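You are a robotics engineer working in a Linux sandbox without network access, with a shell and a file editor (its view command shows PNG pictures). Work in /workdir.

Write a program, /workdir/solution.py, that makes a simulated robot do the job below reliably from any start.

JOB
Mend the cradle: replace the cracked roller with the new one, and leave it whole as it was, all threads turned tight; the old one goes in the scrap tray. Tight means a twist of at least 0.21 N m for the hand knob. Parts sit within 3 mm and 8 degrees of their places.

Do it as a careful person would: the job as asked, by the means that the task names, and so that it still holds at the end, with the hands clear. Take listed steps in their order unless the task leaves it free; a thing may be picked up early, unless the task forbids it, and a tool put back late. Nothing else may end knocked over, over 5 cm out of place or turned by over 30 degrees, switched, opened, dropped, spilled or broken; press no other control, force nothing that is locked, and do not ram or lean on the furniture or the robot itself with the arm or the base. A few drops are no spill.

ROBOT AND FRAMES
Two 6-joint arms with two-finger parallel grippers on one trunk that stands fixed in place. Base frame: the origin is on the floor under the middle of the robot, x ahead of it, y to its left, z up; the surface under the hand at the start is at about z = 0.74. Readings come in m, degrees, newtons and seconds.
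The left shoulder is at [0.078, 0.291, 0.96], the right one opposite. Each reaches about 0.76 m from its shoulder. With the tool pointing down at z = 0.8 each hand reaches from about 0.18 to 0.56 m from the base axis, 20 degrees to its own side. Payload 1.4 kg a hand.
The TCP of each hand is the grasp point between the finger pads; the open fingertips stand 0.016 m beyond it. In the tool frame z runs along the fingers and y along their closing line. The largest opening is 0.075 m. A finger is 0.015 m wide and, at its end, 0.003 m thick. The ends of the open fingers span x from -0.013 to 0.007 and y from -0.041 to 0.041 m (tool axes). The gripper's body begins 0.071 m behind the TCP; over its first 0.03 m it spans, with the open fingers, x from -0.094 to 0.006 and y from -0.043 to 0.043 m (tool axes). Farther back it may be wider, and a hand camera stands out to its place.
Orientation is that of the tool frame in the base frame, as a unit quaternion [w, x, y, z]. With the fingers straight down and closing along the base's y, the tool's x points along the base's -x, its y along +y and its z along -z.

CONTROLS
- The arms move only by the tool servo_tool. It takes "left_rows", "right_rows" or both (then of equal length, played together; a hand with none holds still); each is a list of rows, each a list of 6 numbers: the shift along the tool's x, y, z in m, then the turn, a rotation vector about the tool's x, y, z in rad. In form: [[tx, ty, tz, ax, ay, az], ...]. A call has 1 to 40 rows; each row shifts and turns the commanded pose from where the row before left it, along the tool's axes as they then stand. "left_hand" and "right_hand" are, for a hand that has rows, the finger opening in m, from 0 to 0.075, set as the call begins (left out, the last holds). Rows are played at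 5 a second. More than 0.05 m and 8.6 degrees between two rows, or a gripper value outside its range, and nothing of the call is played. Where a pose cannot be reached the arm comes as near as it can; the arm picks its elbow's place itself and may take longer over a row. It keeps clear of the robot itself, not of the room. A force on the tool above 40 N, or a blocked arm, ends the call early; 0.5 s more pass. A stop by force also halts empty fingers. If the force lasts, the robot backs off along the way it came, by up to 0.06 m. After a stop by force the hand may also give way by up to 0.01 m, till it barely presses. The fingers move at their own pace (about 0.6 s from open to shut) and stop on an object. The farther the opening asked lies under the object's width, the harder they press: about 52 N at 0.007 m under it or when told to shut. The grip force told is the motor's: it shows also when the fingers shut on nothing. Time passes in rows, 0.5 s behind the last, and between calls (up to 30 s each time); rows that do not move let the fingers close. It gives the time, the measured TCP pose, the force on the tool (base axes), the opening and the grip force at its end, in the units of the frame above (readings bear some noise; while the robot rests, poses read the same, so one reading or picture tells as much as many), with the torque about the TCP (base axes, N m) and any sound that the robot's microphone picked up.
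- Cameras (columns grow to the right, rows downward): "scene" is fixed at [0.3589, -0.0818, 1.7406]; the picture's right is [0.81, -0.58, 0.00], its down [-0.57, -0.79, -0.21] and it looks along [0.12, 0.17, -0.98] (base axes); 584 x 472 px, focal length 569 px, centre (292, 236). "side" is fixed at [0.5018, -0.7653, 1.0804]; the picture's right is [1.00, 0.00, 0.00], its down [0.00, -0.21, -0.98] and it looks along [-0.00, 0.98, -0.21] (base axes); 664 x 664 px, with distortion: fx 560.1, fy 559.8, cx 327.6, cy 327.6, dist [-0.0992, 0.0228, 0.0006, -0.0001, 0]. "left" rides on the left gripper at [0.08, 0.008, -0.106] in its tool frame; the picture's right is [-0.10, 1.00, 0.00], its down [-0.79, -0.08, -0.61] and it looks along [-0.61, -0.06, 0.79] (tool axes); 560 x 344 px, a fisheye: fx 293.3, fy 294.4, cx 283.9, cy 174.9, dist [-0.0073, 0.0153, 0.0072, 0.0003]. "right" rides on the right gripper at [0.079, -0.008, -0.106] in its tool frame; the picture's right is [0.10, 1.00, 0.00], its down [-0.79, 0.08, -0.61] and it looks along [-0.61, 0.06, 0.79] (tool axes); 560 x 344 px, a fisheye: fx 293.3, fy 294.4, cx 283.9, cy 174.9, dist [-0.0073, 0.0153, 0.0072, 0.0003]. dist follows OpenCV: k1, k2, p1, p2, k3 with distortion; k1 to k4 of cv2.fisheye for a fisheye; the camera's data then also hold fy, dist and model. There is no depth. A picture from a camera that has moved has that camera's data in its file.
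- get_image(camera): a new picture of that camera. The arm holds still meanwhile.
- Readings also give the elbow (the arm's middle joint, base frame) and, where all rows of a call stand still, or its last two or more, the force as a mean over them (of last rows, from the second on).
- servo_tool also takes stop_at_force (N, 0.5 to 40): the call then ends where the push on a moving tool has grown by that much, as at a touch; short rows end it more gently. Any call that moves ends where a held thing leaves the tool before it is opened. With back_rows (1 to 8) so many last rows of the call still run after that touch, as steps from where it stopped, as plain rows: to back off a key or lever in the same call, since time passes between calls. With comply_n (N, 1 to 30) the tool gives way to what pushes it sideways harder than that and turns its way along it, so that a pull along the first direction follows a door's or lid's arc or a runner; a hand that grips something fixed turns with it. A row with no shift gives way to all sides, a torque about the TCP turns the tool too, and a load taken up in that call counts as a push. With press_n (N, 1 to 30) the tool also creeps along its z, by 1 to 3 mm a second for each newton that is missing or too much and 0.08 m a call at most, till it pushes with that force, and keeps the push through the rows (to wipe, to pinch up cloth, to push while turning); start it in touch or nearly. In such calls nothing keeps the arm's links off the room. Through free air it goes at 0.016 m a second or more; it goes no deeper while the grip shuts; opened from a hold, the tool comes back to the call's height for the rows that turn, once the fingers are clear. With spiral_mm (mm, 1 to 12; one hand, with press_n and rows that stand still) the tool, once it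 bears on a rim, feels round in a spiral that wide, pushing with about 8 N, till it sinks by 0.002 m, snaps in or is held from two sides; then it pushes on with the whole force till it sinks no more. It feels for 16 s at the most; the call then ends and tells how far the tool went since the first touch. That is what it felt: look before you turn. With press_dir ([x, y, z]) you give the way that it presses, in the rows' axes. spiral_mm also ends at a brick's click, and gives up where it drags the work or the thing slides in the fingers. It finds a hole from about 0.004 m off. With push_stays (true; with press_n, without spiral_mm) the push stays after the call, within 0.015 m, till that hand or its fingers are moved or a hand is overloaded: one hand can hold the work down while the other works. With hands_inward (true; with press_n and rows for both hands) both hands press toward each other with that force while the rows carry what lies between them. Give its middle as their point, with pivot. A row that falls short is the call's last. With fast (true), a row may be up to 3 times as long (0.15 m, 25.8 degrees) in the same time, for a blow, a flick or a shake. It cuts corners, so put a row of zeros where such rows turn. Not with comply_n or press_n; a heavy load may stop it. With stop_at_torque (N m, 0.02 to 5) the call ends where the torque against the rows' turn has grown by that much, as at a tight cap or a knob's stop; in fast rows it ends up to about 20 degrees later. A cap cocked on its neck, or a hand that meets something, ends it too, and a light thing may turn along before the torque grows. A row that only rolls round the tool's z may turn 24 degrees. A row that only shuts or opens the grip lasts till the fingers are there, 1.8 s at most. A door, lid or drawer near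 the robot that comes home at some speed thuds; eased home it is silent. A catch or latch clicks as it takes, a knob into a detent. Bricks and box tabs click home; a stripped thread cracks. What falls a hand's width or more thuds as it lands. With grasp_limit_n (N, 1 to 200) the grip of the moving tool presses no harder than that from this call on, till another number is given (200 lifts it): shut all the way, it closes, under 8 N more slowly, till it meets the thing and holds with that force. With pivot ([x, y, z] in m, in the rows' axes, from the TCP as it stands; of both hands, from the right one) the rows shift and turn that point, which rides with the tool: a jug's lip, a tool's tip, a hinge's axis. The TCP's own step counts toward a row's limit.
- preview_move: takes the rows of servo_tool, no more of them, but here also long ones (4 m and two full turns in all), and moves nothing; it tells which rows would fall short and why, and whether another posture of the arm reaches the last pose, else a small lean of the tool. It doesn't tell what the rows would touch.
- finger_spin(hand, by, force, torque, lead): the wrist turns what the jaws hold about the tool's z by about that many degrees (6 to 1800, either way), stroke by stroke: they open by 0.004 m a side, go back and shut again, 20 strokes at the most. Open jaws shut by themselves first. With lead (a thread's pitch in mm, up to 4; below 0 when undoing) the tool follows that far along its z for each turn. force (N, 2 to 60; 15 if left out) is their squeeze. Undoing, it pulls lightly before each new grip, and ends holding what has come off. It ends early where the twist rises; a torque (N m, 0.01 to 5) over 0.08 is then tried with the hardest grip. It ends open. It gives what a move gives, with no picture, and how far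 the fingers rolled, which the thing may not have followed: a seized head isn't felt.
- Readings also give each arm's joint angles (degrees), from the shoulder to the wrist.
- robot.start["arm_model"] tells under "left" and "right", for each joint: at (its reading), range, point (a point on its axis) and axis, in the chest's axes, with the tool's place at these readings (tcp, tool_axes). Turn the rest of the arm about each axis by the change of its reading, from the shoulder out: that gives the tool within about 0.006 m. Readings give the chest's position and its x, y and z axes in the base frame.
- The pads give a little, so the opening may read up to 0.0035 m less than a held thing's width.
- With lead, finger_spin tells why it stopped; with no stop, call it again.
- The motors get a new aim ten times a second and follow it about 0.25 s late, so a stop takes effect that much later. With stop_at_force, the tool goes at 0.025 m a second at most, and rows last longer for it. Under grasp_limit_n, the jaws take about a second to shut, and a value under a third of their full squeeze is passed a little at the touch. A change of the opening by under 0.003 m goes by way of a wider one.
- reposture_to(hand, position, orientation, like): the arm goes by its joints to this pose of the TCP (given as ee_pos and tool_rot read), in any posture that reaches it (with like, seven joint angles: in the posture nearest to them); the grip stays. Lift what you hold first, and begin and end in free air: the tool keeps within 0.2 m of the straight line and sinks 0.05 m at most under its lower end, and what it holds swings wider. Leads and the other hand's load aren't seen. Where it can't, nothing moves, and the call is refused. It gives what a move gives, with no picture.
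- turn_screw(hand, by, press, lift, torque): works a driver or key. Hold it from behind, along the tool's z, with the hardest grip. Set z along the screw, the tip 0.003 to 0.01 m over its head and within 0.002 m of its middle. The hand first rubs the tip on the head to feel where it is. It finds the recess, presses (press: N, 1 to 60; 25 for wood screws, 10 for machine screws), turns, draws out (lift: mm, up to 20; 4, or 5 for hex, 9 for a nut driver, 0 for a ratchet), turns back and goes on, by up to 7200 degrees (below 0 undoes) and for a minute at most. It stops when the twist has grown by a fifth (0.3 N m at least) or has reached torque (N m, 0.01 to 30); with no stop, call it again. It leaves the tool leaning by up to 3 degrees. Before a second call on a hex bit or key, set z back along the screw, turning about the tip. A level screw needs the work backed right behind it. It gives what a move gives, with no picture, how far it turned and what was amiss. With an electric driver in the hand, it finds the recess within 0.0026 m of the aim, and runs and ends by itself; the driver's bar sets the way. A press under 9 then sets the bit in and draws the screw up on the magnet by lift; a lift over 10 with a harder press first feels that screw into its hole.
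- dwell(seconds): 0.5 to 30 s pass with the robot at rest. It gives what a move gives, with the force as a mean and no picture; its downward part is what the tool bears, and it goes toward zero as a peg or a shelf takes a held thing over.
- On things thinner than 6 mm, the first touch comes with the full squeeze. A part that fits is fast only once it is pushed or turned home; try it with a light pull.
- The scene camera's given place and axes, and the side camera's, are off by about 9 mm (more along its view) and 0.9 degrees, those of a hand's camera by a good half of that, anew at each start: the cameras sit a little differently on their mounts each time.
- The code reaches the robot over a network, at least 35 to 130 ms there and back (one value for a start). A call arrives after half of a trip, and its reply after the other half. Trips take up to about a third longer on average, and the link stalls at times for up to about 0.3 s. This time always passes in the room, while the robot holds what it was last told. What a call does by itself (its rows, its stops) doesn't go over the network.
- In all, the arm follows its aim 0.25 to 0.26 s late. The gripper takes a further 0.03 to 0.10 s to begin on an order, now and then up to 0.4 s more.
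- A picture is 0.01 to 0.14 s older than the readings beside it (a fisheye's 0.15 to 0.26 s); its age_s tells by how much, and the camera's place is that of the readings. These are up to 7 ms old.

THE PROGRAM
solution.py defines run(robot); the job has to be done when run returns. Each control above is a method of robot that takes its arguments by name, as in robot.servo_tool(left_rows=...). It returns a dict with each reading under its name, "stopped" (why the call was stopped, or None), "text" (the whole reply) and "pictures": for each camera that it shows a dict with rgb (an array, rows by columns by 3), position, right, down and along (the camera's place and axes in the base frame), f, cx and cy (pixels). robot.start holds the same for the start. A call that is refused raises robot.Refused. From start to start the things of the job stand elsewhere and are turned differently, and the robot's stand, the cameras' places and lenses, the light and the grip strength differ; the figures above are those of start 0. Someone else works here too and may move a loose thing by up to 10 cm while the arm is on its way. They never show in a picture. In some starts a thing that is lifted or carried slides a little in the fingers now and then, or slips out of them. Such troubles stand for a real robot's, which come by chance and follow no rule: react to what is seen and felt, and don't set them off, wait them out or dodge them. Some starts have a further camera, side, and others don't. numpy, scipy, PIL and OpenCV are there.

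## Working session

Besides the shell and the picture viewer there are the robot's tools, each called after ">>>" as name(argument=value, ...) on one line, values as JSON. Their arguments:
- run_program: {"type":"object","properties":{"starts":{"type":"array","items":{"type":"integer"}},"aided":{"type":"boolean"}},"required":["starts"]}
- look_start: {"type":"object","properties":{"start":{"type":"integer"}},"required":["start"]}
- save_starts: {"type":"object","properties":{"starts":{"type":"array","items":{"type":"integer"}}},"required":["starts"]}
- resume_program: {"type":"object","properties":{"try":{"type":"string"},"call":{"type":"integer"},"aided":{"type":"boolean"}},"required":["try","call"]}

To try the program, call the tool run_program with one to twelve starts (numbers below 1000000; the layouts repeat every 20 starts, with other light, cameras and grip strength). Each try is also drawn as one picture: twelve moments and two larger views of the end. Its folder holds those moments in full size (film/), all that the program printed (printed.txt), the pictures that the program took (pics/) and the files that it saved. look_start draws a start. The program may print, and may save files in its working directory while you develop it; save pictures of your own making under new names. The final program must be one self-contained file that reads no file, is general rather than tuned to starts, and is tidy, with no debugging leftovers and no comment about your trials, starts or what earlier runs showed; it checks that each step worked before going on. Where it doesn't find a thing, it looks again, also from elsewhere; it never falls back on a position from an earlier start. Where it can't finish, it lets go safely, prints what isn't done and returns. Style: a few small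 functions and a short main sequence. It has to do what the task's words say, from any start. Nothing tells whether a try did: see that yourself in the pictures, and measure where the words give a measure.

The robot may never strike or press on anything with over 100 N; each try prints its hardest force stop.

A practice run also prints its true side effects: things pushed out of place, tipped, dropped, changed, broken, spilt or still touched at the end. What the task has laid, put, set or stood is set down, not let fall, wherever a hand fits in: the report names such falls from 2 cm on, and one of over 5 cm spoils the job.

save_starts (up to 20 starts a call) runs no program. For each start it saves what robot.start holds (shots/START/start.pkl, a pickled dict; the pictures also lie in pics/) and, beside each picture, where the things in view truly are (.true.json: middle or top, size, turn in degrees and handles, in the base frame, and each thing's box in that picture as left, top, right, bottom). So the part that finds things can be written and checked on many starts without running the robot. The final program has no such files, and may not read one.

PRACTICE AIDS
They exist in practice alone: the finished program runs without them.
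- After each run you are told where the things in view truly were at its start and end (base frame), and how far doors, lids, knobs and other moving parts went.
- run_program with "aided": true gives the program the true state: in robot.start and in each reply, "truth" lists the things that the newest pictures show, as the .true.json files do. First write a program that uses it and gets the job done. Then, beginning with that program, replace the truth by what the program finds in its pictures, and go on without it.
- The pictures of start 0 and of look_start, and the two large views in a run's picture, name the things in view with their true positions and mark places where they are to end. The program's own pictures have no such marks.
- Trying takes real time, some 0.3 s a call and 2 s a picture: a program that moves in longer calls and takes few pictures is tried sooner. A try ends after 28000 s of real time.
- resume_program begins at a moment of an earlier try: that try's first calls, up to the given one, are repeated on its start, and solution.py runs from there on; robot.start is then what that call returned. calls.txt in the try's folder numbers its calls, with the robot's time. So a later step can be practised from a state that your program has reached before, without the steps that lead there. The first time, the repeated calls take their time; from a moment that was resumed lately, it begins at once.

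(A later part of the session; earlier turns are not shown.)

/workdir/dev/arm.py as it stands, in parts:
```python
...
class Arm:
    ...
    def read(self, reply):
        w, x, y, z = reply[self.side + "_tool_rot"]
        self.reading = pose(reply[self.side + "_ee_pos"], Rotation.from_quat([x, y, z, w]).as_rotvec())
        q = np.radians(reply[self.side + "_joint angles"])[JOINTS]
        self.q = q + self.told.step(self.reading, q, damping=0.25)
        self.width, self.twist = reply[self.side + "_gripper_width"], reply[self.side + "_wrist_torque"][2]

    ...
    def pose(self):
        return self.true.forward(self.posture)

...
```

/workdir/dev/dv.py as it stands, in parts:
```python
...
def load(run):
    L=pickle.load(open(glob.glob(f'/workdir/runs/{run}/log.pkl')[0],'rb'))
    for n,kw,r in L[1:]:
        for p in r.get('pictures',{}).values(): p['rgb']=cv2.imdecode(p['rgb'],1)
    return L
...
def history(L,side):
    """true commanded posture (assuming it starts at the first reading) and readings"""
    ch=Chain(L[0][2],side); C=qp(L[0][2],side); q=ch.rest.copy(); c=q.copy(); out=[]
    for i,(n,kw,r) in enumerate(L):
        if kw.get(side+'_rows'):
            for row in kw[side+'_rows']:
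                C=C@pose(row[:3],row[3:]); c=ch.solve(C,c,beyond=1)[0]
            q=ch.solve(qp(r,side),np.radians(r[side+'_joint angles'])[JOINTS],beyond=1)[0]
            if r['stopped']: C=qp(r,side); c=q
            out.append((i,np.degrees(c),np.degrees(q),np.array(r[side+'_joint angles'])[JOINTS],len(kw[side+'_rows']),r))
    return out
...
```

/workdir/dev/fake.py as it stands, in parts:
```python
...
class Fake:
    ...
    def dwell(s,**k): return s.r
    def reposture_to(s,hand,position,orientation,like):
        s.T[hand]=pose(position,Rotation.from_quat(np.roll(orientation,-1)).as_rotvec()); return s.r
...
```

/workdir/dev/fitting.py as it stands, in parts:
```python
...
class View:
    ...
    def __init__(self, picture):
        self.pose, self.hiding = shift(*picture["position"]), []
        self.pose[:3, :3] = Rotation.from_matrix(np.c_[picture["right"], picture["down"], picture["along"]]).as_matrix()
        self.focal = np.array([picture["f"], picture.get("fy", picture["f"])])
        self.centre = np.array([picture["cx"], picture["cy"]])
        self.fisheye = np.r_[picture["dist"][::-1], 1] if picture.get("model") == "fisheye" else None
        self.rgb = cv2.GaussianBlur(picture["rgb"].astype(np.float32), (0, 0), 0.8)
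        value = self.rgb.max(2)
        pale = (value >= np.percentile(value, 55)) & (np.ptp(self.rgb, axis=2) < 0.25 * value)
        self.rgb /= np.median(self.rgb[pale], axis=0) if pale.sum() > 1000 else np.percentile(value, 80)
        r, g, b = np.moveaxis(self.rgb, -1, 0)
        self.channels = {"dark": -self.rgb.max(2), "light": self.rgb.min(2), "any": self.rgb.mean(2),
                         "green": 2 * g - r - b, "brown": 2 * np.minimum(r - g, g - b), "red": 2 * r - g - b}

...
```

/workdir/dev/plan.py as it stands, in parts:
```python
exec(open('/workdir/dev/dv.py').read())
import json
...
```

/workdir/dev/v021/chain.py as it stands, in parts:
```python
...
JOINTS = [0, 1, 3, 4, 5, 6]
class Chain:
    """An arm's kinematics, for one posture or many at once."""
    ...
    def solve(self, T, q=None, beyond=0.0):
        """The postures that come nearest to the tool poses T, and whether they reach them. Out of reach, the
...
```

```bash
cd /workdir/dev; cat > a7.py <<'E'
exec(open('/workdir/dev/dv.py').read())
np.set_printoptions(precision=1,suppress=True,linewidth=200)
run,side,a,b=sys.argv[1].replace('/','_start'),sys.argv[2],int(sys.argv[3]),int(sys.argv[4])
L=pickle.load(open(f'/workdir/runs/{run}/log.pkl','rb')); ch=Chain(L[0][2],side); C=None
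for i in range(a,b):
    n,kw,r=L[i]
    if n=='reposture_to' and kw['hand']==side:
        C=pose(kw['position'],Rotation.from_quat(np.roll(kw['orientation'],-1)).as_rotvec()); c=np.radians(kw['like'])[JOINTS]; print(i,'repost',C[:3,3]*1000,np.degrees(c))
    if kw.get(side+'_rows') and C is not None:
        for k,row in enumerate(kw[side+'_rows']):
            C=C@pose(row[:3],row[3:]); c=ch.solve(C,c,beyond=1)[0]
            if k<14: print(i,' row',k+1,C[:3,3]*1000,np.degrees(c))
    if side+'_ee_pos' in r: print(i,'   ->',r['time_s'],np.array(r[side+'_ee_pos'])*1000,np.array(r[side+'_joint angles'])[JOINTS],(r['stopped'] or '')[:60])
E
python a7.py 023/34 right 497 505; python - <<'E'
import glob,re
for f in sorted(glob.glob('/workdir/runs/02[013]*/notes.txt')):
    q=[int(x.split('q3 ')[1]) for x in open(f) if ' q3 ' in x]
    if q and min(q)<36: print(f[14:25],min(q),end='; ')
E
```

```text
497 repost [496.3 -40.2 803.3] [ 35.9  59.2  56.6  56.8  91.9 -65.1]
497    -> 799.2 [487.8 -42.7 805. ] [ 35.6  58.8  56.6  59.1  89.8 -65.7] 
498  row 1 [499.4 -37.8 824.4] [ 35.9  57.1  55.7  58.1  91.9 -65.1]
498  row 2 [501.8 -36.  845.5] [ 35.9  55.1  54.9  59.5  91.9 -65. ]
498  row 3 [500.7 -34.9 850.5] [ 36.1  54.8  54.2  60.4  92.  -65. ]
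498  row 4 [498.8 -36.3 875.6] [ 36.1  53.6  50.9  65.   92.  -65. ]
498  row 5 [498.  -36.8 888.1] [ 36.1  53.2  48.6  67.6  92.  -65. ]
498  row 6 [496.7 -37.7 900.6] [ 36.1  52.9  46.4  70.2  92.  -65. ]
498  row 7 [494.4 -39.4 896.4] [ 36.1  55.   43.3  73.1  92.  -65. ]
498  row 8 [491.8 -41.4 892.2] [ 36.1  57.1  40.2  76.1  92.  -65. ]
498  row 9 [491.8 -41.3 900.6] [ 36.1  57.7  37.2  78.5  92.  -65. ]
498  row 10 [491.4 -41.6 908.8] [ 36.1  58.3  34.1  81.   92.  -65. ]
498  row 11 [490.7 -42.1 917. ] [ 36.1  58.9  31.1  83.4  92.  -65. ]
498  row 12 [491.9 -41.7 946.4] [ 36.2  56.1  29.6  84.7  92.1 -66.1]
498  row 13 [491.6 -42.3 975.8] [ 36.2  53.4  28.2  85.9  92.2 -67.3]
498  row 14 [485.2 -46.9 990.8] [ 36.3  50.1  30.9  85.9  92.4 -67.6]
498    -> 802.9 [521.8 -22.3 930.4] [ 35.6  56.8  33.2  73.4  91.1 -65.7] stopped in row 13 (right hand): the held thing left the tool
499 repost [529.6 -21.2 950. ] [ 35.6  55.1  32.6  72.2  92.1 -66.1]
499    -> 803.6 [522.9 -23.1 931.8] [ 35.6  56.6  33.2  73.3  91.3 -65.7] 
500 repost [530.5 -22.  951.5] [ 35.5  55.   32.6  72.1  92.3 -66. ]
500    -> 804.4 [523.9 -22.9 932.9] [ 35.5  56.5  33.3  73.   91.3 -65.7] 
501  row 1 [525.2 -21.7 940.4] [ 35.5  56.   32.6  73.1  91.3 -66. ]
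501    -> 805.2 [526.3 -20.5 940.3] [ 35.5  55.6  33.5  72.1  91.2 -65.7] 
502  row 1 [525.2 -21.7 940.4] [ 35.5  56.   32.6  73.1  91.3 -66. ]
502  row 2 [525.2 -21.7 940.4] [ 35.5  56.   32.6  73.1  91.3 -66. ]
502    -> 806.4 [528.4 -18.7 945.2] [ 35.6  56.1  31.6  72.7  91.2 -65.7] 
503  row 1 [528.2 -19.6 940.4] [ 35.5  57.6  29.8  74.1  91.3 -66. ]
503  row 2 [528.  -19.7 945.2] [ 35.5  58.6  26.7  76.2  91.3 -66. ]
503  row 3 [527.6 -20.  950. ] [ 35.5  60.   22.7  78.7  91.3 -66. ]
503  row 4 [527.  -19.8 953.6] [ 35.7  61.   19.9  80.6  91.7 -67.1]
503  row 5 [526.2 -18.9 974.8] [ 36.   58.7  19.9  80.7  92.1 -67.1]
503  row 6 [524.7 -18.5 995.9] [ 36.2  56.4  19.9  80.7  92.4 -67.2]
503  row 7 [ 524.3  -18.7 1001.1] [ 36.2  55.9  19.9  80.7  92.5 -67.3]
503  row 8 [ 524.   -19.  1006.2] [ 36.3  55.3  19.9  80.7  92.5 -67.4]
503    -> 808.3 [544.   -5.9 930.7] [ 35.8  58.6  31.2  67.8  91.5 -66.4] stopped in row 7 (right hand): the arm was blocked; the comm
504 repost [546.   -4.5 939.3] [ 35.8  58.   30.6  67.8  91.5 -66.7]
504    -> 809.1 [539.8  -8.5 915.3] [ 35.8  60.3  30.8  69.2  91.5 -66.4] 
020_start0/ 22; 020_start11 34; 020_start15 16; 020_start3/ 21; 020_start8/ 32; 021_start11 33; 021_start8/ 33; 023_start28 34; 023_start38 31; 
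```

```bash
cd /workdir/dev; ls; wc -l head.py geo.py chain.py arm.py shapes.py fitting.py things.py top.py eye.py bench.py plans.py moves.py knobs.py job.py rec.py; ls /workdir
```

```text
a1.py
a2.py
a3.py
a4.py
a5.py
a6.py
a7.py
arm.py
bench.py
build.sh
bundle.py
chain.py
coll.py
dry.py
dv.py
e1.py
e2.py
ed.py
err.pkl
ev.py
ex1.py
ex10.py
ex11.py
ex12.py
ex13.py
ex14.py
ex2.py
ex3.py
ex4.py
ex5.py
ex6.py
ex7.py
ex8.py
ex9.py
exl.py
exlib.py
eye.py
f1.py
fake.py
fing.py
fitting.py
fr.pkl
fr.py
fr2.py
geo.py
hb.py
head.py
hz.py
ih.py
ik.py
job.py
k1.py
kin.py
knobs.py
l1.py
lint.py
m1.py
m2.py
mk.sh
mont.py
moves.py
nn.sh
ov.py
ovs.py
parked.pkl
plan.py
plans.py
q1.py
q2.py
r1.py
reach.py
reach2.py
rec.py
res.py
rp.py
s1.py
scenes.pkl
shapes.py
t1.py
t10.py
t11.py
t12.py
t13.py
t14.py
t15.py
t16.py
t17.py
t18.py
t2.py
t3.py
t4.py
t5.py
t6.py
t7.py
t8.py
t9.py
things.py
top.py
tr.py
u1.py
u10.py
u2.py
u3.py
u4.py
u5.py
u6.py
u7.py
u8.py
u9.py
v0.py
v012
v013
v016
v019
v020
v021
v1.py
w1.py
w2.py
w3.py
w4.py
w5.py
w6.py
x1.py
x2.py
x3.py
x4.py
z1.py
   10 head.py
   48 geo.py
   61 chain.py
  189 arm.py
  119 shapes.py
  160 fitting.py
  130 things.py
   90 top.py
   72 eye.py
  130 bench.py
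   95 plans.py
  263 moves.py
  152 knobs.py
  153 job.py
   66 rec.py
 1738 total
dev
pics
runs
shots
solution.py
start0
v
```

```bash
cd /workdir/dev; cat head.py geo.py chain.py arm.py
```

```text
from contextlib import suppress
from dataclasses import dataclass, replace
from itertools import accumulate, combinations, product

import cv2
import numpy as np
from scipy import ndimage, optimize
from scipy.spatial.transform import Rotation

UP = np.array([0.0, 0.0, 1.0])

# ------------------------------------------------------------------ poses

def pose(xyz=(0, 0, 0), turn=(0, 0, 0)):
    """4x4 pose from a place and a rotation vector."""
    T = np.eye(4)
    T[:3, :3] = cv2.Rodrigues(np.array(turn, float))[0]
    T[:3, 3] = xyz
    return T


def shift(x=0.0, y=0.0, z=0.0):
    return pose((x, y, z))


def yawed(degrees):
    return pose(turn=(0, 0, np.radians(degrees)))


def pointing(towards, tilt=0.0, lean=0.0):
    """A tool that points down, tilted about its closing line towards a heading and leant sideways (degrees)."""
    return yawed(towards) @ pose(turn=np.radians([lean, -tilt, 0])) @ np.diag([-1.0, 1, -1, 1])


def inverse(T):
    return np.linalg.inv(T)


def rotvec(T):
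    return Rotation.from_matrix(T[..., :3, :3].reshape(-1, 3, 3)).as_rotvec().reshape(T.shape[:-2] + (3,))


def apply(T, points):
    return np.asarray(points) @ np.swapaxes(T[..., :3, :3], -1, -2) + (T[:3, 3] if T.ndim == 2 else T[..., None, :3, 3])


def heading(vector):
    return np.degrees(np.arctan2(vector[..., 1], vector[..., 0]))


def unit(v):
    return v / np.maximum(np.linalg.norm(v, axis=-1, keepdims=True), 1e-12)


def upright(T, z):
    """T stood level at the height z."""
    return shift(*T[:2, 3], z) @ yawed(heading(T[:, 1]) - 90)


# ------------------------------------------------------------------ kinematics

JOINTS = [0, 1, 3, 4, 5, 6]


class Chain:
    """An arm's kinematics, for one posture or many at once."""

    def __init__(self, start, side):
        model, chest = start["arm_model"][side], np.array(start["chest position"])
        self.rest, self.limits = np.radians(model["at"])[JOINTS], np.radians(model["range"])[JOINTS].T + [[0.07], [-0.07]]
        self.limits[0, 2] = np.radians(23)     # short of the straight elbow
        self.axes, self.points = unit(np.array(model["axis"])[JOINTS]), np.array(model["point"])[JOINTS] + chest
        self.base, self.tool = np.eye(4), pose(model["tcp"] + chest, rotvec(np.array(model["tool_axes"]).T))
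        self.twists = np.zeros((6, 4, 4))
        self.twists[:, :3, :3] = np.cross(np.eye(3), self.axes[:, None])
        self.twists[:, :3, 3] = np.cross(self.points, self.axes)

    def links(self, q):
        """The motion of each link from where it is in the model's posture."""
        angle = (q - self.rest)[..., None, None]
        turns = np.eye(4) + np.sin(angle) * self.twists + (1 - np.cos(angle)) * (self.twists @ self.twists)
        return np.stack(list(accumulate(np.moveaxis(turns, -3, 0), np.matmul, initial=self.base))[1:], axis=-3)

    def forward(self, q):
        return self.links(q)[..., 5, :, :] @ self.tool

    def azimuth(self, T):
        return heading(T[..., :3, 3] - self.points[0])

    def linearise(self, T, q):
        """What the tool is short of the pose T, as a shift and a turn, and each joint's effect on the tool."""
        links = self.links(q)
        now = links[..., 5, :, :] @ self.tool
        axes, points = (np.einsum("...jab,jb->...ja", links[..., :3, :3], v) for v in (self.axes, self.points))
        rates = np.concatenate([np.cross(axes, now[..., None, :3, 3] - points - links[..., :3, 3]), axes], axis=-1)
        return np.concatenate([(T - now)[..., :3, 3], rotvec(T @ inverse(now))], axis=-1), rates

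    def step(self, T, q, damping):
        """The small change of the posture q that brings the tool nearer to the pose T."""
        miss, rates = (x * np.repeat([1, 0.2], 3) for x in self.linearise(T, q))
        return np.linalg.solve(rates @ rates.T + damping ** 2 * np.eye(6), rates @ miss)

    def solve(self, T, q=None, beyond=0.0):
        """The postures that come nearest to the tool poses T, and whether they reach them. Out of reach, the
        orientation gives way first."""
        if q is None:
            q = np.radians([0, 40, 80, 50, 90, 0] + np.multiply.outer(self.azimuth(T), np.eye(6)[0] * self.axes[0, 2]))
        low, high = self.limits + [[-beyond], [beyond]]
        weight = np.repeat([1, 0.05], 3)
        for _ in range(14):
            miss, rates = (x * weight for x in self.linearise(T, q))
            if abs(miss).max() < 1e-6:
                break
            for _ in range(2):
                step = np.linalg.solve(rates @ np.swapaxes(rates, -1, -2) + 2e-6 * np.eye(6), rates @ miss[..., None])[..., 0]
                rates = rates * ~((q <= low) & (step < 0) | (q >= high) & (step > 0))[..., None]
            q = np.clip(q + step / np.maximum(1, abs(step).max(-1, keepdims=True) / 0.5), low, high)
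        return q, abs(miss).max(-1) < 2e-4


# ------------------------------------------------------------------ moving a soft arm

BACKLASH = np.radians([0.22, 0.11, 0.06, 0.14, 0.15, 0.08])  # how far a moving joint trails its own reading
OPEN = 0.075


class Trouble(Exception):
    """A step did not go as it should."""


class Arm:
    """An arm whose joints trail their command and read a few degrees off. `told` is the arm as it reads and
    `true` the arm as its camera shows it to be; `aim` is the commanded posture and `q` the one that is read."""

    def __init__(self, robot, side):
        self.robot, self.side = robot, side
        self.told, self.true = Chain(robot.start, side), Chain(robot.start, side)
        self.read(robot.start)
        self.aim, self.offset, self.unladen = self.q, np.zeros(6), np.zeros(6)
        self.opening, self.parked = OPEN, False
        self.mount = inverse(View(robot.start["pictures"][side]).pose) @ self.reading

    def read(self, reply):
        w, x, y, z = reply[self.side + "_tool_rot"]
        self.reading = pose(reply[self.side + "_ee_pos"], Rotation.from_quat([x, y, z, w]).as_rotvec())
        q = np.radians(reply[self.side + "_joint angles"])[JOINTS]
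        self.q = q + self.told.step(self.reading, q, damping=0.25)
        self.width, self.twist = reply[self.side + "_gripper_width"], reply[self.side + "_wrist_torque"][2]

    @property
    def lead(self):
        """How far each joint's command has to be ahead to move it; the shoulder's grows with its load."""
        reach = np.linalg.norm((apply(self.reading, [-0.04, 0, -0.13]) - self.told.points[0])[:2])
        return np.radians([0.4, 0.4 + 2.9 * reach, 1.1, 1.3, 1.05, 1.0])

    @property
    def slack(self):
        return np.clip(self.aim - self.offset - self.q, -self.lead, self.lead)

    @property
    def posture(self):
        return self.q - BACKLASH * self.slack / self.lead

    @property
    def pose(self):
        return self.true.forward(self.posture)

    def rows(self, before, after, pace):
        """Tool steps from one posture to another, slow enough for the shoulder and the elbow not to swing."""
        for count in range(1 + int(abs(after - before)[:3].max() / np.radians(4.5)), 400):
            poses = self.told.forward(np.linspace(before, after, count + 1))
            steps = inverse(poses[:-1]) @ poses[1:]
            rows = np.c_[steps[:, :3, 3], rotvec(steps)]
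            if (np.linalg.norm(rows.reshape(-1, 2, 3), axis=2) < [0.04, np.radians(pace)]).all():
                return rows.round(7).tolist()

    def play(self, aims, opening=None, pace=8.0, **options):
        """Command these postures in turn, at up to pace degrees a row."""
        aims = np.clip(aims, *(self.told.limits + [[-0.055], [0.055]]))
        rows = [row for before, aim in zip([self.aim, *aims], aims) for row in self.rows(before, aim, pace)]
        if opening is not None:
            self.opening = options[self.side + "_hand"] = opening
        if pace > 8.5:
            options["fast"] = True
        self.aim, self.parked = aims[-1], False
        for first in range(0, len(rows), 40):
            reply = self.robot.servo_tool(**{self.side + "_rows": rows[first:first + 40]}, **options)
            self.read(reply)
            if reply["stopped"] or "out of reach" in reply["text"]:
                self.hold()
                say("   short", np.degrees(aims[-1] - self.q))  #D
                if reply["stopped"] or abs(aims[-1] - self.q).max() > np.radians(8):
                    raise Trouble(f"the {self.side} arm {reply['stopped'] or 'fell short'}")
                return

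    def still(self):
        """Wait till the arm swings no more."""
        for _ in range(10):
            before = self.reading
            self.read(self.robot.dwell(seconds=0.5))
            if np.linalg.norm(self.reading - before) < 0.002:
                return

    def command(self, aim):
        """Command a posture outright: rows only step on from the last command, which the robot changes when it
        stops or keeps clear of itself."""
        self.aim = np.clip(aim, *self.told.limits)
        T = self.told.forward(self.aim)
        with suppress(self.robot.Refused):
            self.read(self.robot.reposture_to(hand=self.side, position=T[:3, 3].tolist(),
                                              orientation=np.roll(Rotation.from_matrix(T[:3, :3]).as_quat(), 1).tolist(),
                                              like=np.degrees(np.insert(self.aim, 2, 0)).tolist()))

    def hold(self):
        self.command(self.q + self.offset)

    def follow(self, postures, **options):
        """Go through these postures with each joint's command ahead by its friction."""
        lead, slack, aims = self.lead, self.slack, [self.aim] * ("opening" in options)
        for index, (before, after) in enumerate(zip([self.posture, *postures], postures)):
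            slack = np.clip(slack + 30 * (after - before), -lead, lead)
            aims += [posture + self.offset + slack * (1 + BACKLASH / lead) for posture in (before, after)[index > 0:]]
        self.play(aims, **options)

    def postures(self, poses, near=None):
        """The postures for a path of tool poses, each next to the one before."""
        return list(accumulate(poses, lambda q, T: self.true.solve(T, q, beyond=0.03)[0],
                               initial=self.q if near is None else near))[1:]

    def line(self, T, step=0.012):
        """The postures on a straight line to the tool pose T."""
        start = self.pose
        way, turn = T[:3, 3] - start[:3, 3], rotvec(inverse(start) @ T)
        count = int(max(np.linalg.norm(way) / step, np.linalg.norm(turn) / 0.1)) + 1
        return self.postures([shift(*way * s) @ start @ pose(turn=turn * s) for s in np.arange(1, count + 1) / count])

    def nudge(self, q, way, turns=(0, 0, 0)):
        """The change of the posture q that shifts the TCP a little way while joints 1, 3 and 6 turn as given."""
        rates, change = self.true.linearise(np.eye(4), q)[1][:, :3], np.zeros(6)
        change[[0, 2, 5]] = np.radians(turns)
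        rest = rates[[1, 3, 4]]
        change[[1, 3, 4]] = np.linalg.solve(rest @ rest.T + 2e-4 * np.eye(3), rest @ (way - change @ rates))
        return change

    def land(self, T, within=0.002, lever=0.02, tries=4):
        """Come down to the tool pose T in free air, till points a lever away from the TCP are near enough. The
        joints always come in the same way, so what friction then leaves over is the same each time, and is learnt."""
        via = self.line(shift(z=0.006) @ T)
        goal = self.postures([T], via[-1])[0]
        run_up, offsets, miss = self.nudge(goal, -0.006 * UP, (0.4, 0.4, 1.0)), (self.offset, self.unladen), np.inf
        for count in range(1, tries + 5):
            self.follow([*via[:-1], *(goal - run_up * rest for rest in (1, 1, 0.5, 0.15, 0, 0))])
            self.offset = np.clip(self.offset + 0.6 * self.true.step(T, self.posture, damping=0.02), -0.07, 0.07)
            if self.opening:
                self.unladen = self.offset
            short, rates = self.true.linearise(T, self.posture)
            via, before, miss = [], miss, np.linalg.norm(short * [1, 1, 0.5, lever / 2, lever / 2, lever])
            say("      land", err(self.pose, T), "q3 %.0f" % np.degrees(self.q[2]))  #D
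            if miss < within or count >= tries and max(miss, -short[2]) < 0.007:
                return
            if miss > max(0.01, 1.3 * before) or (offsets[0] - self.offset) @ rates[:, 2] > 0.017:
                break
        self.offset, self.unladen = offsets
        raise Trouble(f"something is in the way of the {self.side} hand")

    def settle(self, depth):
        """Go on down, by depth at most, till something bears the hand."""
        heights = [np.inf, self.pose[2, 3]]
        while len(heights) < 4 + depth / 0.005:
            step = self.nudge(self.q, -0.0025 * UP)
            self.play([self.aim + step, self.aim + 2 * step])
            heights.append(self.pose[2, 3])
            if heights[-3] - heights[-1] < 0.003:
                break
        say("      sink", -np.diff(heights[1:]) * 1000)  #D

    def feel_for_hole(self):
        """Press straight down and feel round in a spiral till what the fingers hold sinks in."""
        self.read(self.robot.servo_tool(**{self.side + "_rows": [[0] * 6] * 3}, press_n=6, spiral_mm=4,
                                        press_dir=(-self.pose[2, :3]).tolist()))
        say("      spiral", REC.last["stopped"], [x for x in REC.last["text"].split("\n") if ":" not in x[:26] or "spiral" in x or "touch" in x])  #D
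        self.hold()

    def rise(self, height, step=0.006):
        self.follow(self.line(shift(z=height) @ self.pose, step))

    def pull(self, least=0.0):
        """Whether what the fingers hold follows a light pull, from no lower than a height, and goes on following.
        If it does not, the pull is eased."""
        self.still()
        start = shift(z=max(least - self.pose[2, 3], 0)) @ self.pose
        for height, enough in ((0.008, 0.0028), (0.015, 0.0055), (0.026, 0.012)):
            self.follow(self.line(shift(z=height) @ start, 0.004))
            self.still()
            say("   pull %.1f" % ((self.pose[2, 3] - start[2, 3]) * 1000))  #D
            if self.pose[2, 3] < start[2, 3] + enough:
                self.follow(self.line(start, 0.004))
                return False
        return True

    def grip(self, opening):
        self.play([self.aim] * 2, opening)

    def release(self, opening):
        """Stop pushing on, or bearing, what the fingers hold, and open them."""
        slack, self.offset = self.slack, self.unladen
        self.play([self.q + self.offset + 0.5 * slack])
        self.grip(opening)
```

```bash
cd /workdir/dev; cat shapes.py fitting.py things.py
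```

```text
# ------------------------------------------------------------------ shapes
# A shape has a bounding box, tells which points it holds, and gives its outline as seen from an eye:
# points on it, with the outward direction square to the line of sight.

def rectangle(x, y):
    return np.array([[x, -y], [x, y], [-x, y], [-x, -y]])


def circle(radius, count=24):
    angle = np.arange(count) * 2 * np.pi / count
    return np.c_[np.cos(angle), np.sin(angle)] * np.reshape(radius, (-1, 1))


def along_edges(corners, spacing):
    """Evenly spread points on a polyline, and its direction at each."""
    points, tangents = [], []
    for a, b in zip(corners[:-1], corners[1:]):
        count = int(np.ceil(np.linalg.norm(b - a) / spacing))
        points.append(a + np.outer((np.arange(count) + 0.5) / count, b - a))
        tangents.append(np.tile(unit(b - a), (count, 1)))
    return np.vstack(points), np.vstack(tangents)


def outward(points, tangents, away, eye):
    normal = unit(np.cross(tangents, points - eye))
    return normal * np.sign((normal * away).sum(1, keepdims=True))


class Prism:
    """An upright prism. Its rim runs anticlockwise, that of a hole in it clockwise."""

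    def __init__(self, rims, low, high, spacing=0.003, top_only=False):
        flat = np.vstack(rims)
        self.box = np.array([[*flat.min(0), low], [*flat.max(0), high]])
        self.mask = np.zeros(np.ptp(flat, axis=0).__mul__(2000).astype(int)[::-1] + 2, np.uint8)
        cv2.fillPoly(self.mask, [np.round((rim - flat.min(0)) * 2000).astype(np.int32) for rim in rims], 1)
        edges = [along_edges(np.pad(np.vstack([rim, rim[:1]]), ((0, 0), (0, 1))), spacing) for rim in rims]
        self.points, self.tangents = (np.vstack(x) for x in zip(*edges))
        self.top_only = top_only

    def holds(self, points):
        i = np.round((points[..., :2] - self.box[0, :2]) * 2000).astype(int)
        return self.mask[i[..., 1].clip(0, self.mask.shape[0] - 1), i[..., 0].clip(0, self.mask.shape[1] - 1)] > 0

    def outline(self, eye):
        side = np.cross(self.tangents, UP)
        facing = ((eye - self.points) * side).sum(1) > 0
        found = []
        for z, cap in ((self.box[1, 2], 1), (self.box[0, 2], -1)):
            on_rim = facing != (cap * (eye[2] - z) > 0)
            if self.top_only:
                on_rim = np.full(len(side), cap > 0)
            points = self.points[on_rim] + z * UP
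            away = side[on_rim] + (0 if self.top_only else cap * UP)
            found.append((points, outward(points, self.tangents[on_rim], away, eye)))
        return tuple(np.vstack(x) for x in zip(*found))


class Spool:
    """A roller's waisted body, about the y axis."""
    half, end, waist = 0.0578, 0.0235, 0.0137
    box = np.array([[-end, -half, -end], [end, half, end]])

    def radius(self, y):
        u = (y / self.half) ** 2
        return self.waist + (self.end - self.waist) * u + u * (1 - u) * (0.0076 + 0.0026 * u)

    def slope(self, y):
        return (self.radius(y + 1e-5) - self.radius(y - 1e-5)) / 2e-5

    def holds(self, points):
        return np.hypot(points[..., 0], points[..., 2]) < self.radius(points[..., 1])

    def outline(self, eye):
        y = np.tile(np.linspace(-0.96, 0.96, 30) * self.half, 2)
        graze = (self.radius(y) + self.slope(y) * (eye[1] - y)) / np.hypot(eye[0], eye[2])
        angle = np.arctan2(eye[2], eye[0]) + np.repeat([1, -1], 30) * np.arccos(graze.clip(-1, 1))
        flank = np.c_[self.radius(y) * np.cos(angle), y, self.radius(y) * np.sin(angle)]
        found = [(flank[abs(graze) < 1], unit(np.c_[np.cos(angle), -self.slope(y), np.sin(angle)])[abs(graze) < 1])]
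        spokes = np.insert(circle(1, 40), 1, 0, axis=1)
        for cap in (-1, 1):
            rim = spokes * self.end + [0, cap * self.half, 0]
            side = spokes - [0, self.slope(cap * self.half), 0]
            on_rim = (((eye - rim) * side).sum(1) > 0) != (cap * eye[1] > self.half)
            normals = outward(rim, np.cross(spokes, [0, 1, 0]), side + [0, 2 * cap, 0], eye)
            found.append((rim[on_rim], normals[on_rim]))
        return tuple(np.vstack(x) for x in zip(*found))


class Finger:
    """The finger on the tool's +y (side 1) or -y side (-1); its pad lies in the plane y = 0."""
    EDGE = np.array([[-38.2, 0, -30], [-22.7, 0, -5], [-6.2, 0, 16], [5.5, 0, 16], [5.5, 2.75, 16],
                     [8.2, 5.96, -14.3], [9.3, 15.3, -40]]) / 1000

    def __init__(self, side):
        self.side = side
        self.box = np.sort([[-0.09, -0.002 * side, -0.07], [0.011, 0.034 * side, 0.018]], axis=0)

    def holds(self, points):
        x, y, z = np.moveaxis(points, -1, 0)
        return (x > 0.72 * z - 0.022) & (y * self.side < np.interp(z, [-0.06, -0.014, 0.016], [0.028, 0.008, 0.005]))

    def outline(self, eye):
        points, tangents = along_edges(self.EDGE * [1, self.side, 1], 0.0025)
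        return points, unit(np.cross(tangents, points - eye)) * self.side


def hides(shape, points, eye):
    """Which of the points the shape hides from the eye."""
    ray = eye - points
    ray = np.where(abs(ray) < 1e-9, 1e-9, ray)
    walls = (shape.box[:, None] - points) / ray
    enter, leave = walls.min(0).max(1).clip(0, None), walls.max(0).min(1).clip(None, 1)
    hidden = enter < leave
    steps = enter[hidden, None] + np.outer((leave - enter)[hidden], np.linspace(0.02, 0.98, 24))
    hidden[hidden] = shape.holds(points[hidden, None] + steps[..., None] * ray[hidden, None]).any(1)
    return hidden


# ------------------------------------------------------------------ pictures and outline fitting

@dataclass
class Part:
    """A shape at its place in a model. paint names the channel in which it stands out (None: it only hides
    others); play is how far it may lie from that place (m, m, m, degrees, degrees, degrees). A part that is
    not solid hides nothing."""
    shape: object
    at: np.ndarray
    paint: str = None
    play: tuple = (0, 0, 0, 0, 0, 0)
    solid: bool = True


def placed(T, parts, **changes):
    return [replace(part, at=T @ part.at, **changes) for part in parts]


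class View:
    """A picture: its lens, the camera's pose, white-balanced channels and the parts that stand in the way."""

    def __init__(self, picture):
        self.pose, self.hiding = shift(*picture["position"]), []
        self.pose[:3, :3] = Rotation.from_matrix(np.c_[picture["right"], picture["down"], picture["along"]]).as_matrix()
        self.focal = np.array([picture["f"], picture.get("fy", picture["f"])])
        self.centre = np.array([picture["cx"], picture["cy"]])
        self.fisheye = np.r_[picture["dist"][::-1], 1] if picture.get("model") == "fisheye" else None
        self.rgb = cv2.GaussianBlur(picture["rgb"].astype(np.float32), (0, 0), 0.8)
        value = self.rgb.max(2)
        pale = (value >= np.percentile(value, 55)) & (np.ptp(self.rgb, axis=2) < 0.25 * value)
        self.rgb /= np.median(self.rgb[pale], axis=0) if pale.sum() > 1000 else np.percentile(value, 80)
        r, g, b = np.moveaxis(self.rgb, -1, 0)
        self.channels = {"dark": -self.rgb.max(2), "light": self.rgb.min(2), "any": self.rgb.mean(2),
                         "green": 2 * g - r - b, "brown": 2 * np.minimum(r - g, g - b), "red": 2 * r - g - b}

    def mask(self, paint):
        """Which pixels have this paint; "any" stands for those on an edge."""
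        r, g, b = np.moveaxis(self.rgb / (self.rgb.max(2, keepdims=True) + 0.05), -1, 0)
        if paint == "any":
            slopes = np.gradient(np.log(cv2.GaussianBlur(self.rgb, (0, 0), 0.8) + 0.1), axis=(0, 1))
            return np.hypot(*slopes).max(2) > 0.016
        reddish = g - b < 0.35 * (r - g)
        return {"green": g - np.maximum(r, b) > 0.15, "red": (r - g > 0.18) & reddish,
                "brown": (r - b > 0.17) & (r - g > 0.09) & ~reddish, "dark": self.rgb.max(2) < 0.62}[paint]

    def pixels(self, points):
        """Pixel of each point of the camera's frame."""
        off = np.linalg.norm(points[..., :2], axis=-1, keepdims=True) + 1e-12
        angle = np.arctan2(off, points[..., 2:]).clip(0, 1.45)
        spread = np.tan(angle) if self.fisheye is None else angle * np.polyval(self.fisheye, angle ** 2)
        return points[..., :2] / off * spread * self.focal + self.centre

    def sample(self, image, points):
        """The image's values at a 2D array of points of the camera's frame; NaN outside the picture."""
        uv = self.pixels(points).astype(np.float32)
        return cv2.remap(image, uv, None, cv2.INTER_LINEAR, borderValue=(np.nan,) * 4)

    def edges(self, paint, points, normals, reach):
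        """How many pixels outward of each outline point an edge lies, and how much it counts (0 to 1)."""
        steps = np.arange(-reach - 1.5, reach + 1.6, 0.5)
        pixel = np.linalg.norm(points, axis=1) / self.focal[0]
        profile = self.sample(self.channels[paint], points[:, None] + normals[:, None] * np.outer(pixel, steps)[..., None])
        drop = np.nan_to_num(profile[:, :-2] - profile[:, 2:])
        drop = 3 * abs(drop) if paint == "any" else drop
        best = np.argmax((drop * np.exp(-0.5 * (steps[1:-1] / reach) ** 2))[:, 1:-1], axis=1) + 1
        a, b, c = (drop[np.arange(len(points)), best + i] for i in (-1, 0, 1))
        fine = np.clip(0.5 * (a - c) / np.minimum(a - 2 * b + c, -1e-6), -1, 1)
        return steps[best + 1] + 0.5 * fine, np.clip((b - 0.015) / 0.06, 0, 1)


def visible_outline(view, part, others):
    """The outline points of a part (camera frame) that are in the picture and hidden by nothing."""
    points, normals = part.shape.outline(inverse(part.at)[:3, 3])
    points, normals = apply(part.at, points), normals @ part.at[:3, :3].T
    uv = view.pixels(points)
    seen = (uv > 4).all(1) & (uv < np.array(view.rgb.shape[1::-1]) - 5).all(1)
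    points, normals = points[seen], normals[seen]
    seen = np.ones(len(points), bool)
    for other in others:
        back = inverse(other.at)
        for side in () if not other.solid else (1,) if other is part else (1, -1):
            probe = points + side * 0.0012 * normals - 0.003 * unit(points)
            seen &= ~hides(other.shape, apply(back, probe), back[:3, 3])
    return points[seen], normals[seen]


def coarse_turn(view, parts, hiding, span):
    """The turn of the camera, up to span pixels, that best lays the parts' outlines on their colours."""
    grid = np.mgrid[-span:span + 1:3, -span:span + 1:3].reshape(2, -1).T
    score = -0.002 * np.linalg.norm(grid, axis=1)
    for part in parts:
        if part.paint not in (None, "any"):
            points, normals = visible_outline(view, part, parts + hiding)
            across = normals * np.linalg.norm(points, axis=1, keepdims=True) * 3 / view.focal[0]
            if len(points):
                inner, outer = (cv2.remap(view.channels[part.paint], (view.pixels(points + s * across) + grid[:, None])
                                          .astype(np.float32), None, cv2.INTER_LINEAR, borderValue=np.nan) for s in (-1, 1))
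                score += np.nan_to_num(inner - outer).clip(-0.25, 0.25).sum(1)
    du, dv = grid[np.argmax(score)] / view.focal
    return pose(turn=(-dv, du, 0))


def twist_rows(T, points, normals):
    """How the outline moves outward for a small shift and turn along the axes of T."""
    return np.c_[normals @ T[:3, :3], np.cross(points - T[:3, 3], normals) @ T[:3, :3]]


def as_radians(play):
    return np.r_[play[:3], np.radians(play[3:])]


@dataclass
class Fit:
    pose: np.ndarray    # of the model
    parts: list         # with their places in the model as found
    match: list         # for each part, the share of its visible outline that lies on an edge
    seen: list          # for each part, the number of visible outline points

    def share(self):
        return np.dot(self.match, self.seen) / max(sum(self.seen), 40)


def fit(view, expected, parts, doubt, span=0, reaches=(10, 7, 5, 3, 2, 2)):
    """Lay a model's outline on the picture's edges, about as far as doubt from its expected pose."""
    start, hiding = inverse(view.pose) @ expected, placed(inverse(view.pose), view.hiding)
    scale = np.concatenate([as_radians(doubt)] + [as_radians(part.play) for part in parts])
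    x = np.zeros(len(scale))
    if span:
        moved = inverse(start) @ coarse_turn(view, placed(start, parts), hiding, span) @ start
        x[:6] = np.r_[moved[:3, 3], rotvec(moved)] / np.where(scale[:6] > 0, scale[:6], np.inf)

    def posed():
        twists = (x * scale).reshape(-1, 2, 3)
        return start @ pose(*twists[0]), [replace(p, at=p.at @ pose(*t)) for p, t in zip(parts, twists[1:])]

    for reach in reaches:
        T, now = posed()
        in_camera = placed(T, now)
        rows, gaps, weights, match, seen = [np.zeros((0, len(x)))], [[]], [[]], [0.0] * len(parts), [0] * len(parts)
        for i, part in enumerate(in_camera):
            points, normals = visible_outline(view, part, in_camera + hiding) if part.paint else ((), ())
            if len(points):
                gap, weight = view.edges(part.paint, points, normals, reach)
                row = np.zeros((len(points), len(x)))
                row[:, :6] = twist_rows(T, points, normals)
                row[:, 6 * i + 6:6 * i + 12] = twist_rows(part.at, points, normals)
                rows.append(row * scale * view.focal[0] / np.linalg.norm(points, axis=1, keepdims=True))
                gaps.append(gap)
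                weights.append(weight)
                match[i], seen[i] = np.mean((abs(gap) < 1.3) & (weight > 0.15)), len(points)
        rows, gaps, weights = np.vstack(rows), np.concatenate(gaps), np.concatenate(weights)
        step = np.zeros(len(x))
        for width in (reach, reach / 2, reach / 3, reach / 4):
            w = weights / (1 + ((gaps - rows @ step) / width) ** 2) ** 2 / (0.5 * reach) ** 2
            step = np.linalg.solve(rows.T * w @ rows + np.eye(len(x)), rows.T * w @ gaps - x)
        x += step
    T, now = posed()
    return Fit(view.pose @ T, now, match, seen)


# ------------------------------------------------------------------ the things

TABLE = 0.74
AXLE, RIM, DECK, STUD = 0.0425, 0.052, 0.058, 0.071    # heights in the cradle: rollers, body, frame, studs
SLOTS, STUDS, TABS = (-0.056, 0.0, 0.056), (-0.102, 0.102), (-0.074, 0.074)
PITCH, THREAD = 0.00125, 0.007                          # of the studs; the length that a knob runs on
ROLLS = (0, -15, 15, -30, 30, -42, 42, -54, 54)        # of the hand about a roller's axis
SPOOL, FINGERS = Spool(), (Finger(1), Finger(-1))
PALM = Prism([rectangle(0.06, 0.06) - [0.052, 0]], -0.2, -0.06)
LOBES = Prism([circle(0.0144 + 0.0014 * np.cos(np.arange(36) * np.pi / 3), 36)], 0.0053, 0.0158, spacing=0.0015)
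HUB = Prism([circle(0.0078, 24)], 0, 0.0053)
KNOB = [Part(LOBES, np.eye(4), "dark", (0, 0, 0, 0, 0, 20)), Part(HUB, np.eye(4), "dark")]
PLATE = Prism([rectangle(0.114, 0.08), rectangle(0.0858, 0.0613)[::-1]], 0, 0.006, top_only=True)
WINDOW = Prism([rectangle(0.0858, 0.0613)[::-1]], 0, 0.006, top_only=True)
TAB = Prism([rectangle(0.018, 0.012)], -0.004, 0.004)
WALLS = Prism([rectangle(0.112, 0.0798), rectangle(0.092, 0.0605)[::-1]], 0, RIM, top_only=True)
PIN = Prism([circle(0.004, 8)], RIM, STUD)
TRAY = Prism([rectangle(0.055, 0.095)], 0.012, 0.035)
CARD = Prism([rectangle(0.24, 0.15) + [0, 0.15]], -0.15, 0)
SLAB = Prism([rectangle(0.16, 0.42)], -0.06, 0, spacing=0.01)
BODY = [Part(Prism([rectangle(0.17, 0.431)], 0.785, 0.9), np.eye(4))] + [     # what the robot keeps its hands out of
    Part(Prism([rectangle(0.065, 0.065)], 0.9, 1.0), shift(0.078, y)) for y in (-0.291, 0.291)]


@dataclass(eq=False)
class Thing:
    """A thing, and its pose `at` in the frame of its holder: the cradle, an arm or (None) the room."""
    name: str
    parts: list
    height: float               # of its origin, when it lies on the table
    doubt: tuple                # how far from its expected pose a hand's camera may find it
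    grasps: np.ndarray = None   # tool poses in its frame, and how awkward each is
    awkward: object = 0.0
    opening: float = OPEN       # of the fingers round it, and on it
    width: tuple = None
    turns: np.ndarray = None    # the turns that leave it the same
    feet: tuple = None          # the points that go into the cradle, and their heights over their seats
    heights: tuple = None       # when it is clear of the cradle, and just short of going in
    guesses: list = ()          # other poses to try where it does not fit a picture
    at: np.ndarray = None
    holder: object = None
    fallen: bool = False        # since it was last seen to stand right

    @property
    def on_table(self):
        return self.pose[2, 3] < TABLE + self.height + 0.012

    @property
    def pose(self):
        return self.at if self.holder is None else self.holder.pose @ self.at

    def lose(self):
        self.at, self.holder, self.fallen = self.pose, None, True


def fingers(width, paint=None):
    return [Part(finger, shift(y=finger.side * width / 2), paint, solid=not paint) for finger in FINGERS]


def pinch(height, towards, tilt):
    """The tool pose whose pads meet at this height over the origin."""
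    return shift(z=height) @ pointing(towards, tilt) @ shift(0.001, 0, -0.008)


def knob_grasps(headings, tilts):
    return np.array([pinch(0.0135, towards, tilt) for tilt in tilts for towards in headings])


def rolled(degrees):
    return pose(turn=(0, np.radians(degrees), 0))


def roller(name, paint):
    ways = np.array(list(product(ROLLS, (0, -0.012, 0.012, -0.025, 0.025), (-90, 90), (0, -18, -9, 15, 25, 35, 44, 49, 54))))
    grasps = [shift(y=y) @ rolled(roll) @ pinch(0.003 if abs(roll) > 30 else -0.002, towards, tilt)
              for roll, y, towards, tilt in ways]
    turns = [yawed(end) @ rolled(roll) for end in (0, 180) for roll in range(-90, 91, 6)]
    return Thing(name, [Part(SPOOL, np.eye(4), paint, (0.0003, 0.001, 0, 0, 0, 0.2))], SPOOL.end,
                 (0.012, 0.012, 0.006, 6, 0, 6), np.array(grasps), (ways[:, 0] / 40) ** 2 + (ways[:, 1] / 0.02) ** 2,
                 0.046, (0.022, 0.043), np.array(turns), ((0, -0.07, 0), (0, 0.07, 0)), (0.04, 0.019),
                 [pose((0, 0, z), (np.radians(pitch), 0, 0)) for z in (0, -0.012, 0.012) for pitch in range(-26, 27, 13)])


def keeper_frame():
    grasps = [shift(y=y) @ pinch(0.0225, towards, tilt) for y in TABS for towards in (0, 180) for tilt in range(0, 41, 8)]
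    parts = [Part(PLATE, np.eye(4), "any")] + [Part(TAB, pose((0, y, 0.018), (np.pi / 2, 0, 0)), "any") for y in TABS]
    return Thing("keeper frame", parts, 0, (0.006, 0.006, 0.002, 0.5, 0.5, 3), np.array(grasps), 0, 0.022,
                 (0.004, 0.011), np.eye(4)[None], [(x, 0, 0) for x in STUDS], (0.029, 0.025),
                 [shift(*xy) for xy in circle(0.009, 8)])


def hand_knob():
    return Thing("hand knob", KNOB, 0, (0.01, 0.01, 0.001, 0, 0, 0), knob_grasps(range(0, 360, 15), range(0, 46, 5)),
                 0, 0.058, (0.024, 0.034), np.array([yawed(angle) for angle in range(0, 360, 10)]),
                 ((0.01, 0, 0), (-0.01, 0, 0)), (0.021, 0.018))


def scrap_tray():
    grasps = [shift(y=y) @ pinch(0.027, towards, tilt) for y in (-0.091, 0.091) for towards in (0, 180) for tilt in (0, 15)]
    return Thing("scrap tray", [Part(TRAY, np.eye(4), "red", solid=False)], 0, (0.015, 0.015, 0.002, 0.5, 0.5, 6), np.array(grasps), 0, 0.035)


def hand_hull(width):
    """Points on the edges of the hand, its camera and the wrist, in the tool's frame."""
    lines = [[(0.01, 0, -0.11), (0.098, 0, -0.118), (0.098, 0, -0.095), (0.07, 0, -0.095)]]
    for side in (1, -1):
        inner, outer = side * width / 2, side * max(width / 2 + 0.032, 0.055)
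        lines += [[(-0.065, inner, -0.056), (-0.007, inner, 0.016), (0.006, inner + side * 0.003, 0.016),
                   (0.008, inner + side * 0.006, -0.014), (0.01, inner + side * 0.032, -0.056), (0.01, outer, -0.1),
                   (0.035, side * 0.035, -0.12), (0.035, side * 0.035, -0.25)],
                  [(0.01, outer, -0.056), (-0.094, outer, -0.056), (-0.094, 0, -0.056), (-0.094, outer, -0.1),
                   (-0.06, side * 0.04, -0.25)],
                  [(0.098, side * 0.02, -0.095), (0.07, side * 0.02, -0.095)]]
    return np.vstack([p for line in lines for p in (line, along_edges(np.array(line), 0.025)[0])])


def distance(parts, points):
    """How far each set of points stays from the boxes of the parts."""
    gap = np.full(points.shape[:-2], np.inf)
    for part in parts:
        local = apply(inverse(part.at), points)
        gap = np.minimum(gap, np.maximum(part.shape.box[0] - local, local - part.shape.box[1]).max(-1).min(-1))
    return gap


def corners(parts):
    """Points along the underside of these parts."""
    rims = [(part, np.array(list(product(*part.shape.box.T)))[[0, 2, 6, 4, 0]]) for part in parts]
    return np.vstack([apply(part.at, points) for part, rim in rims for points in (rim, along_edges(rim, 0.03)[0])])
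```

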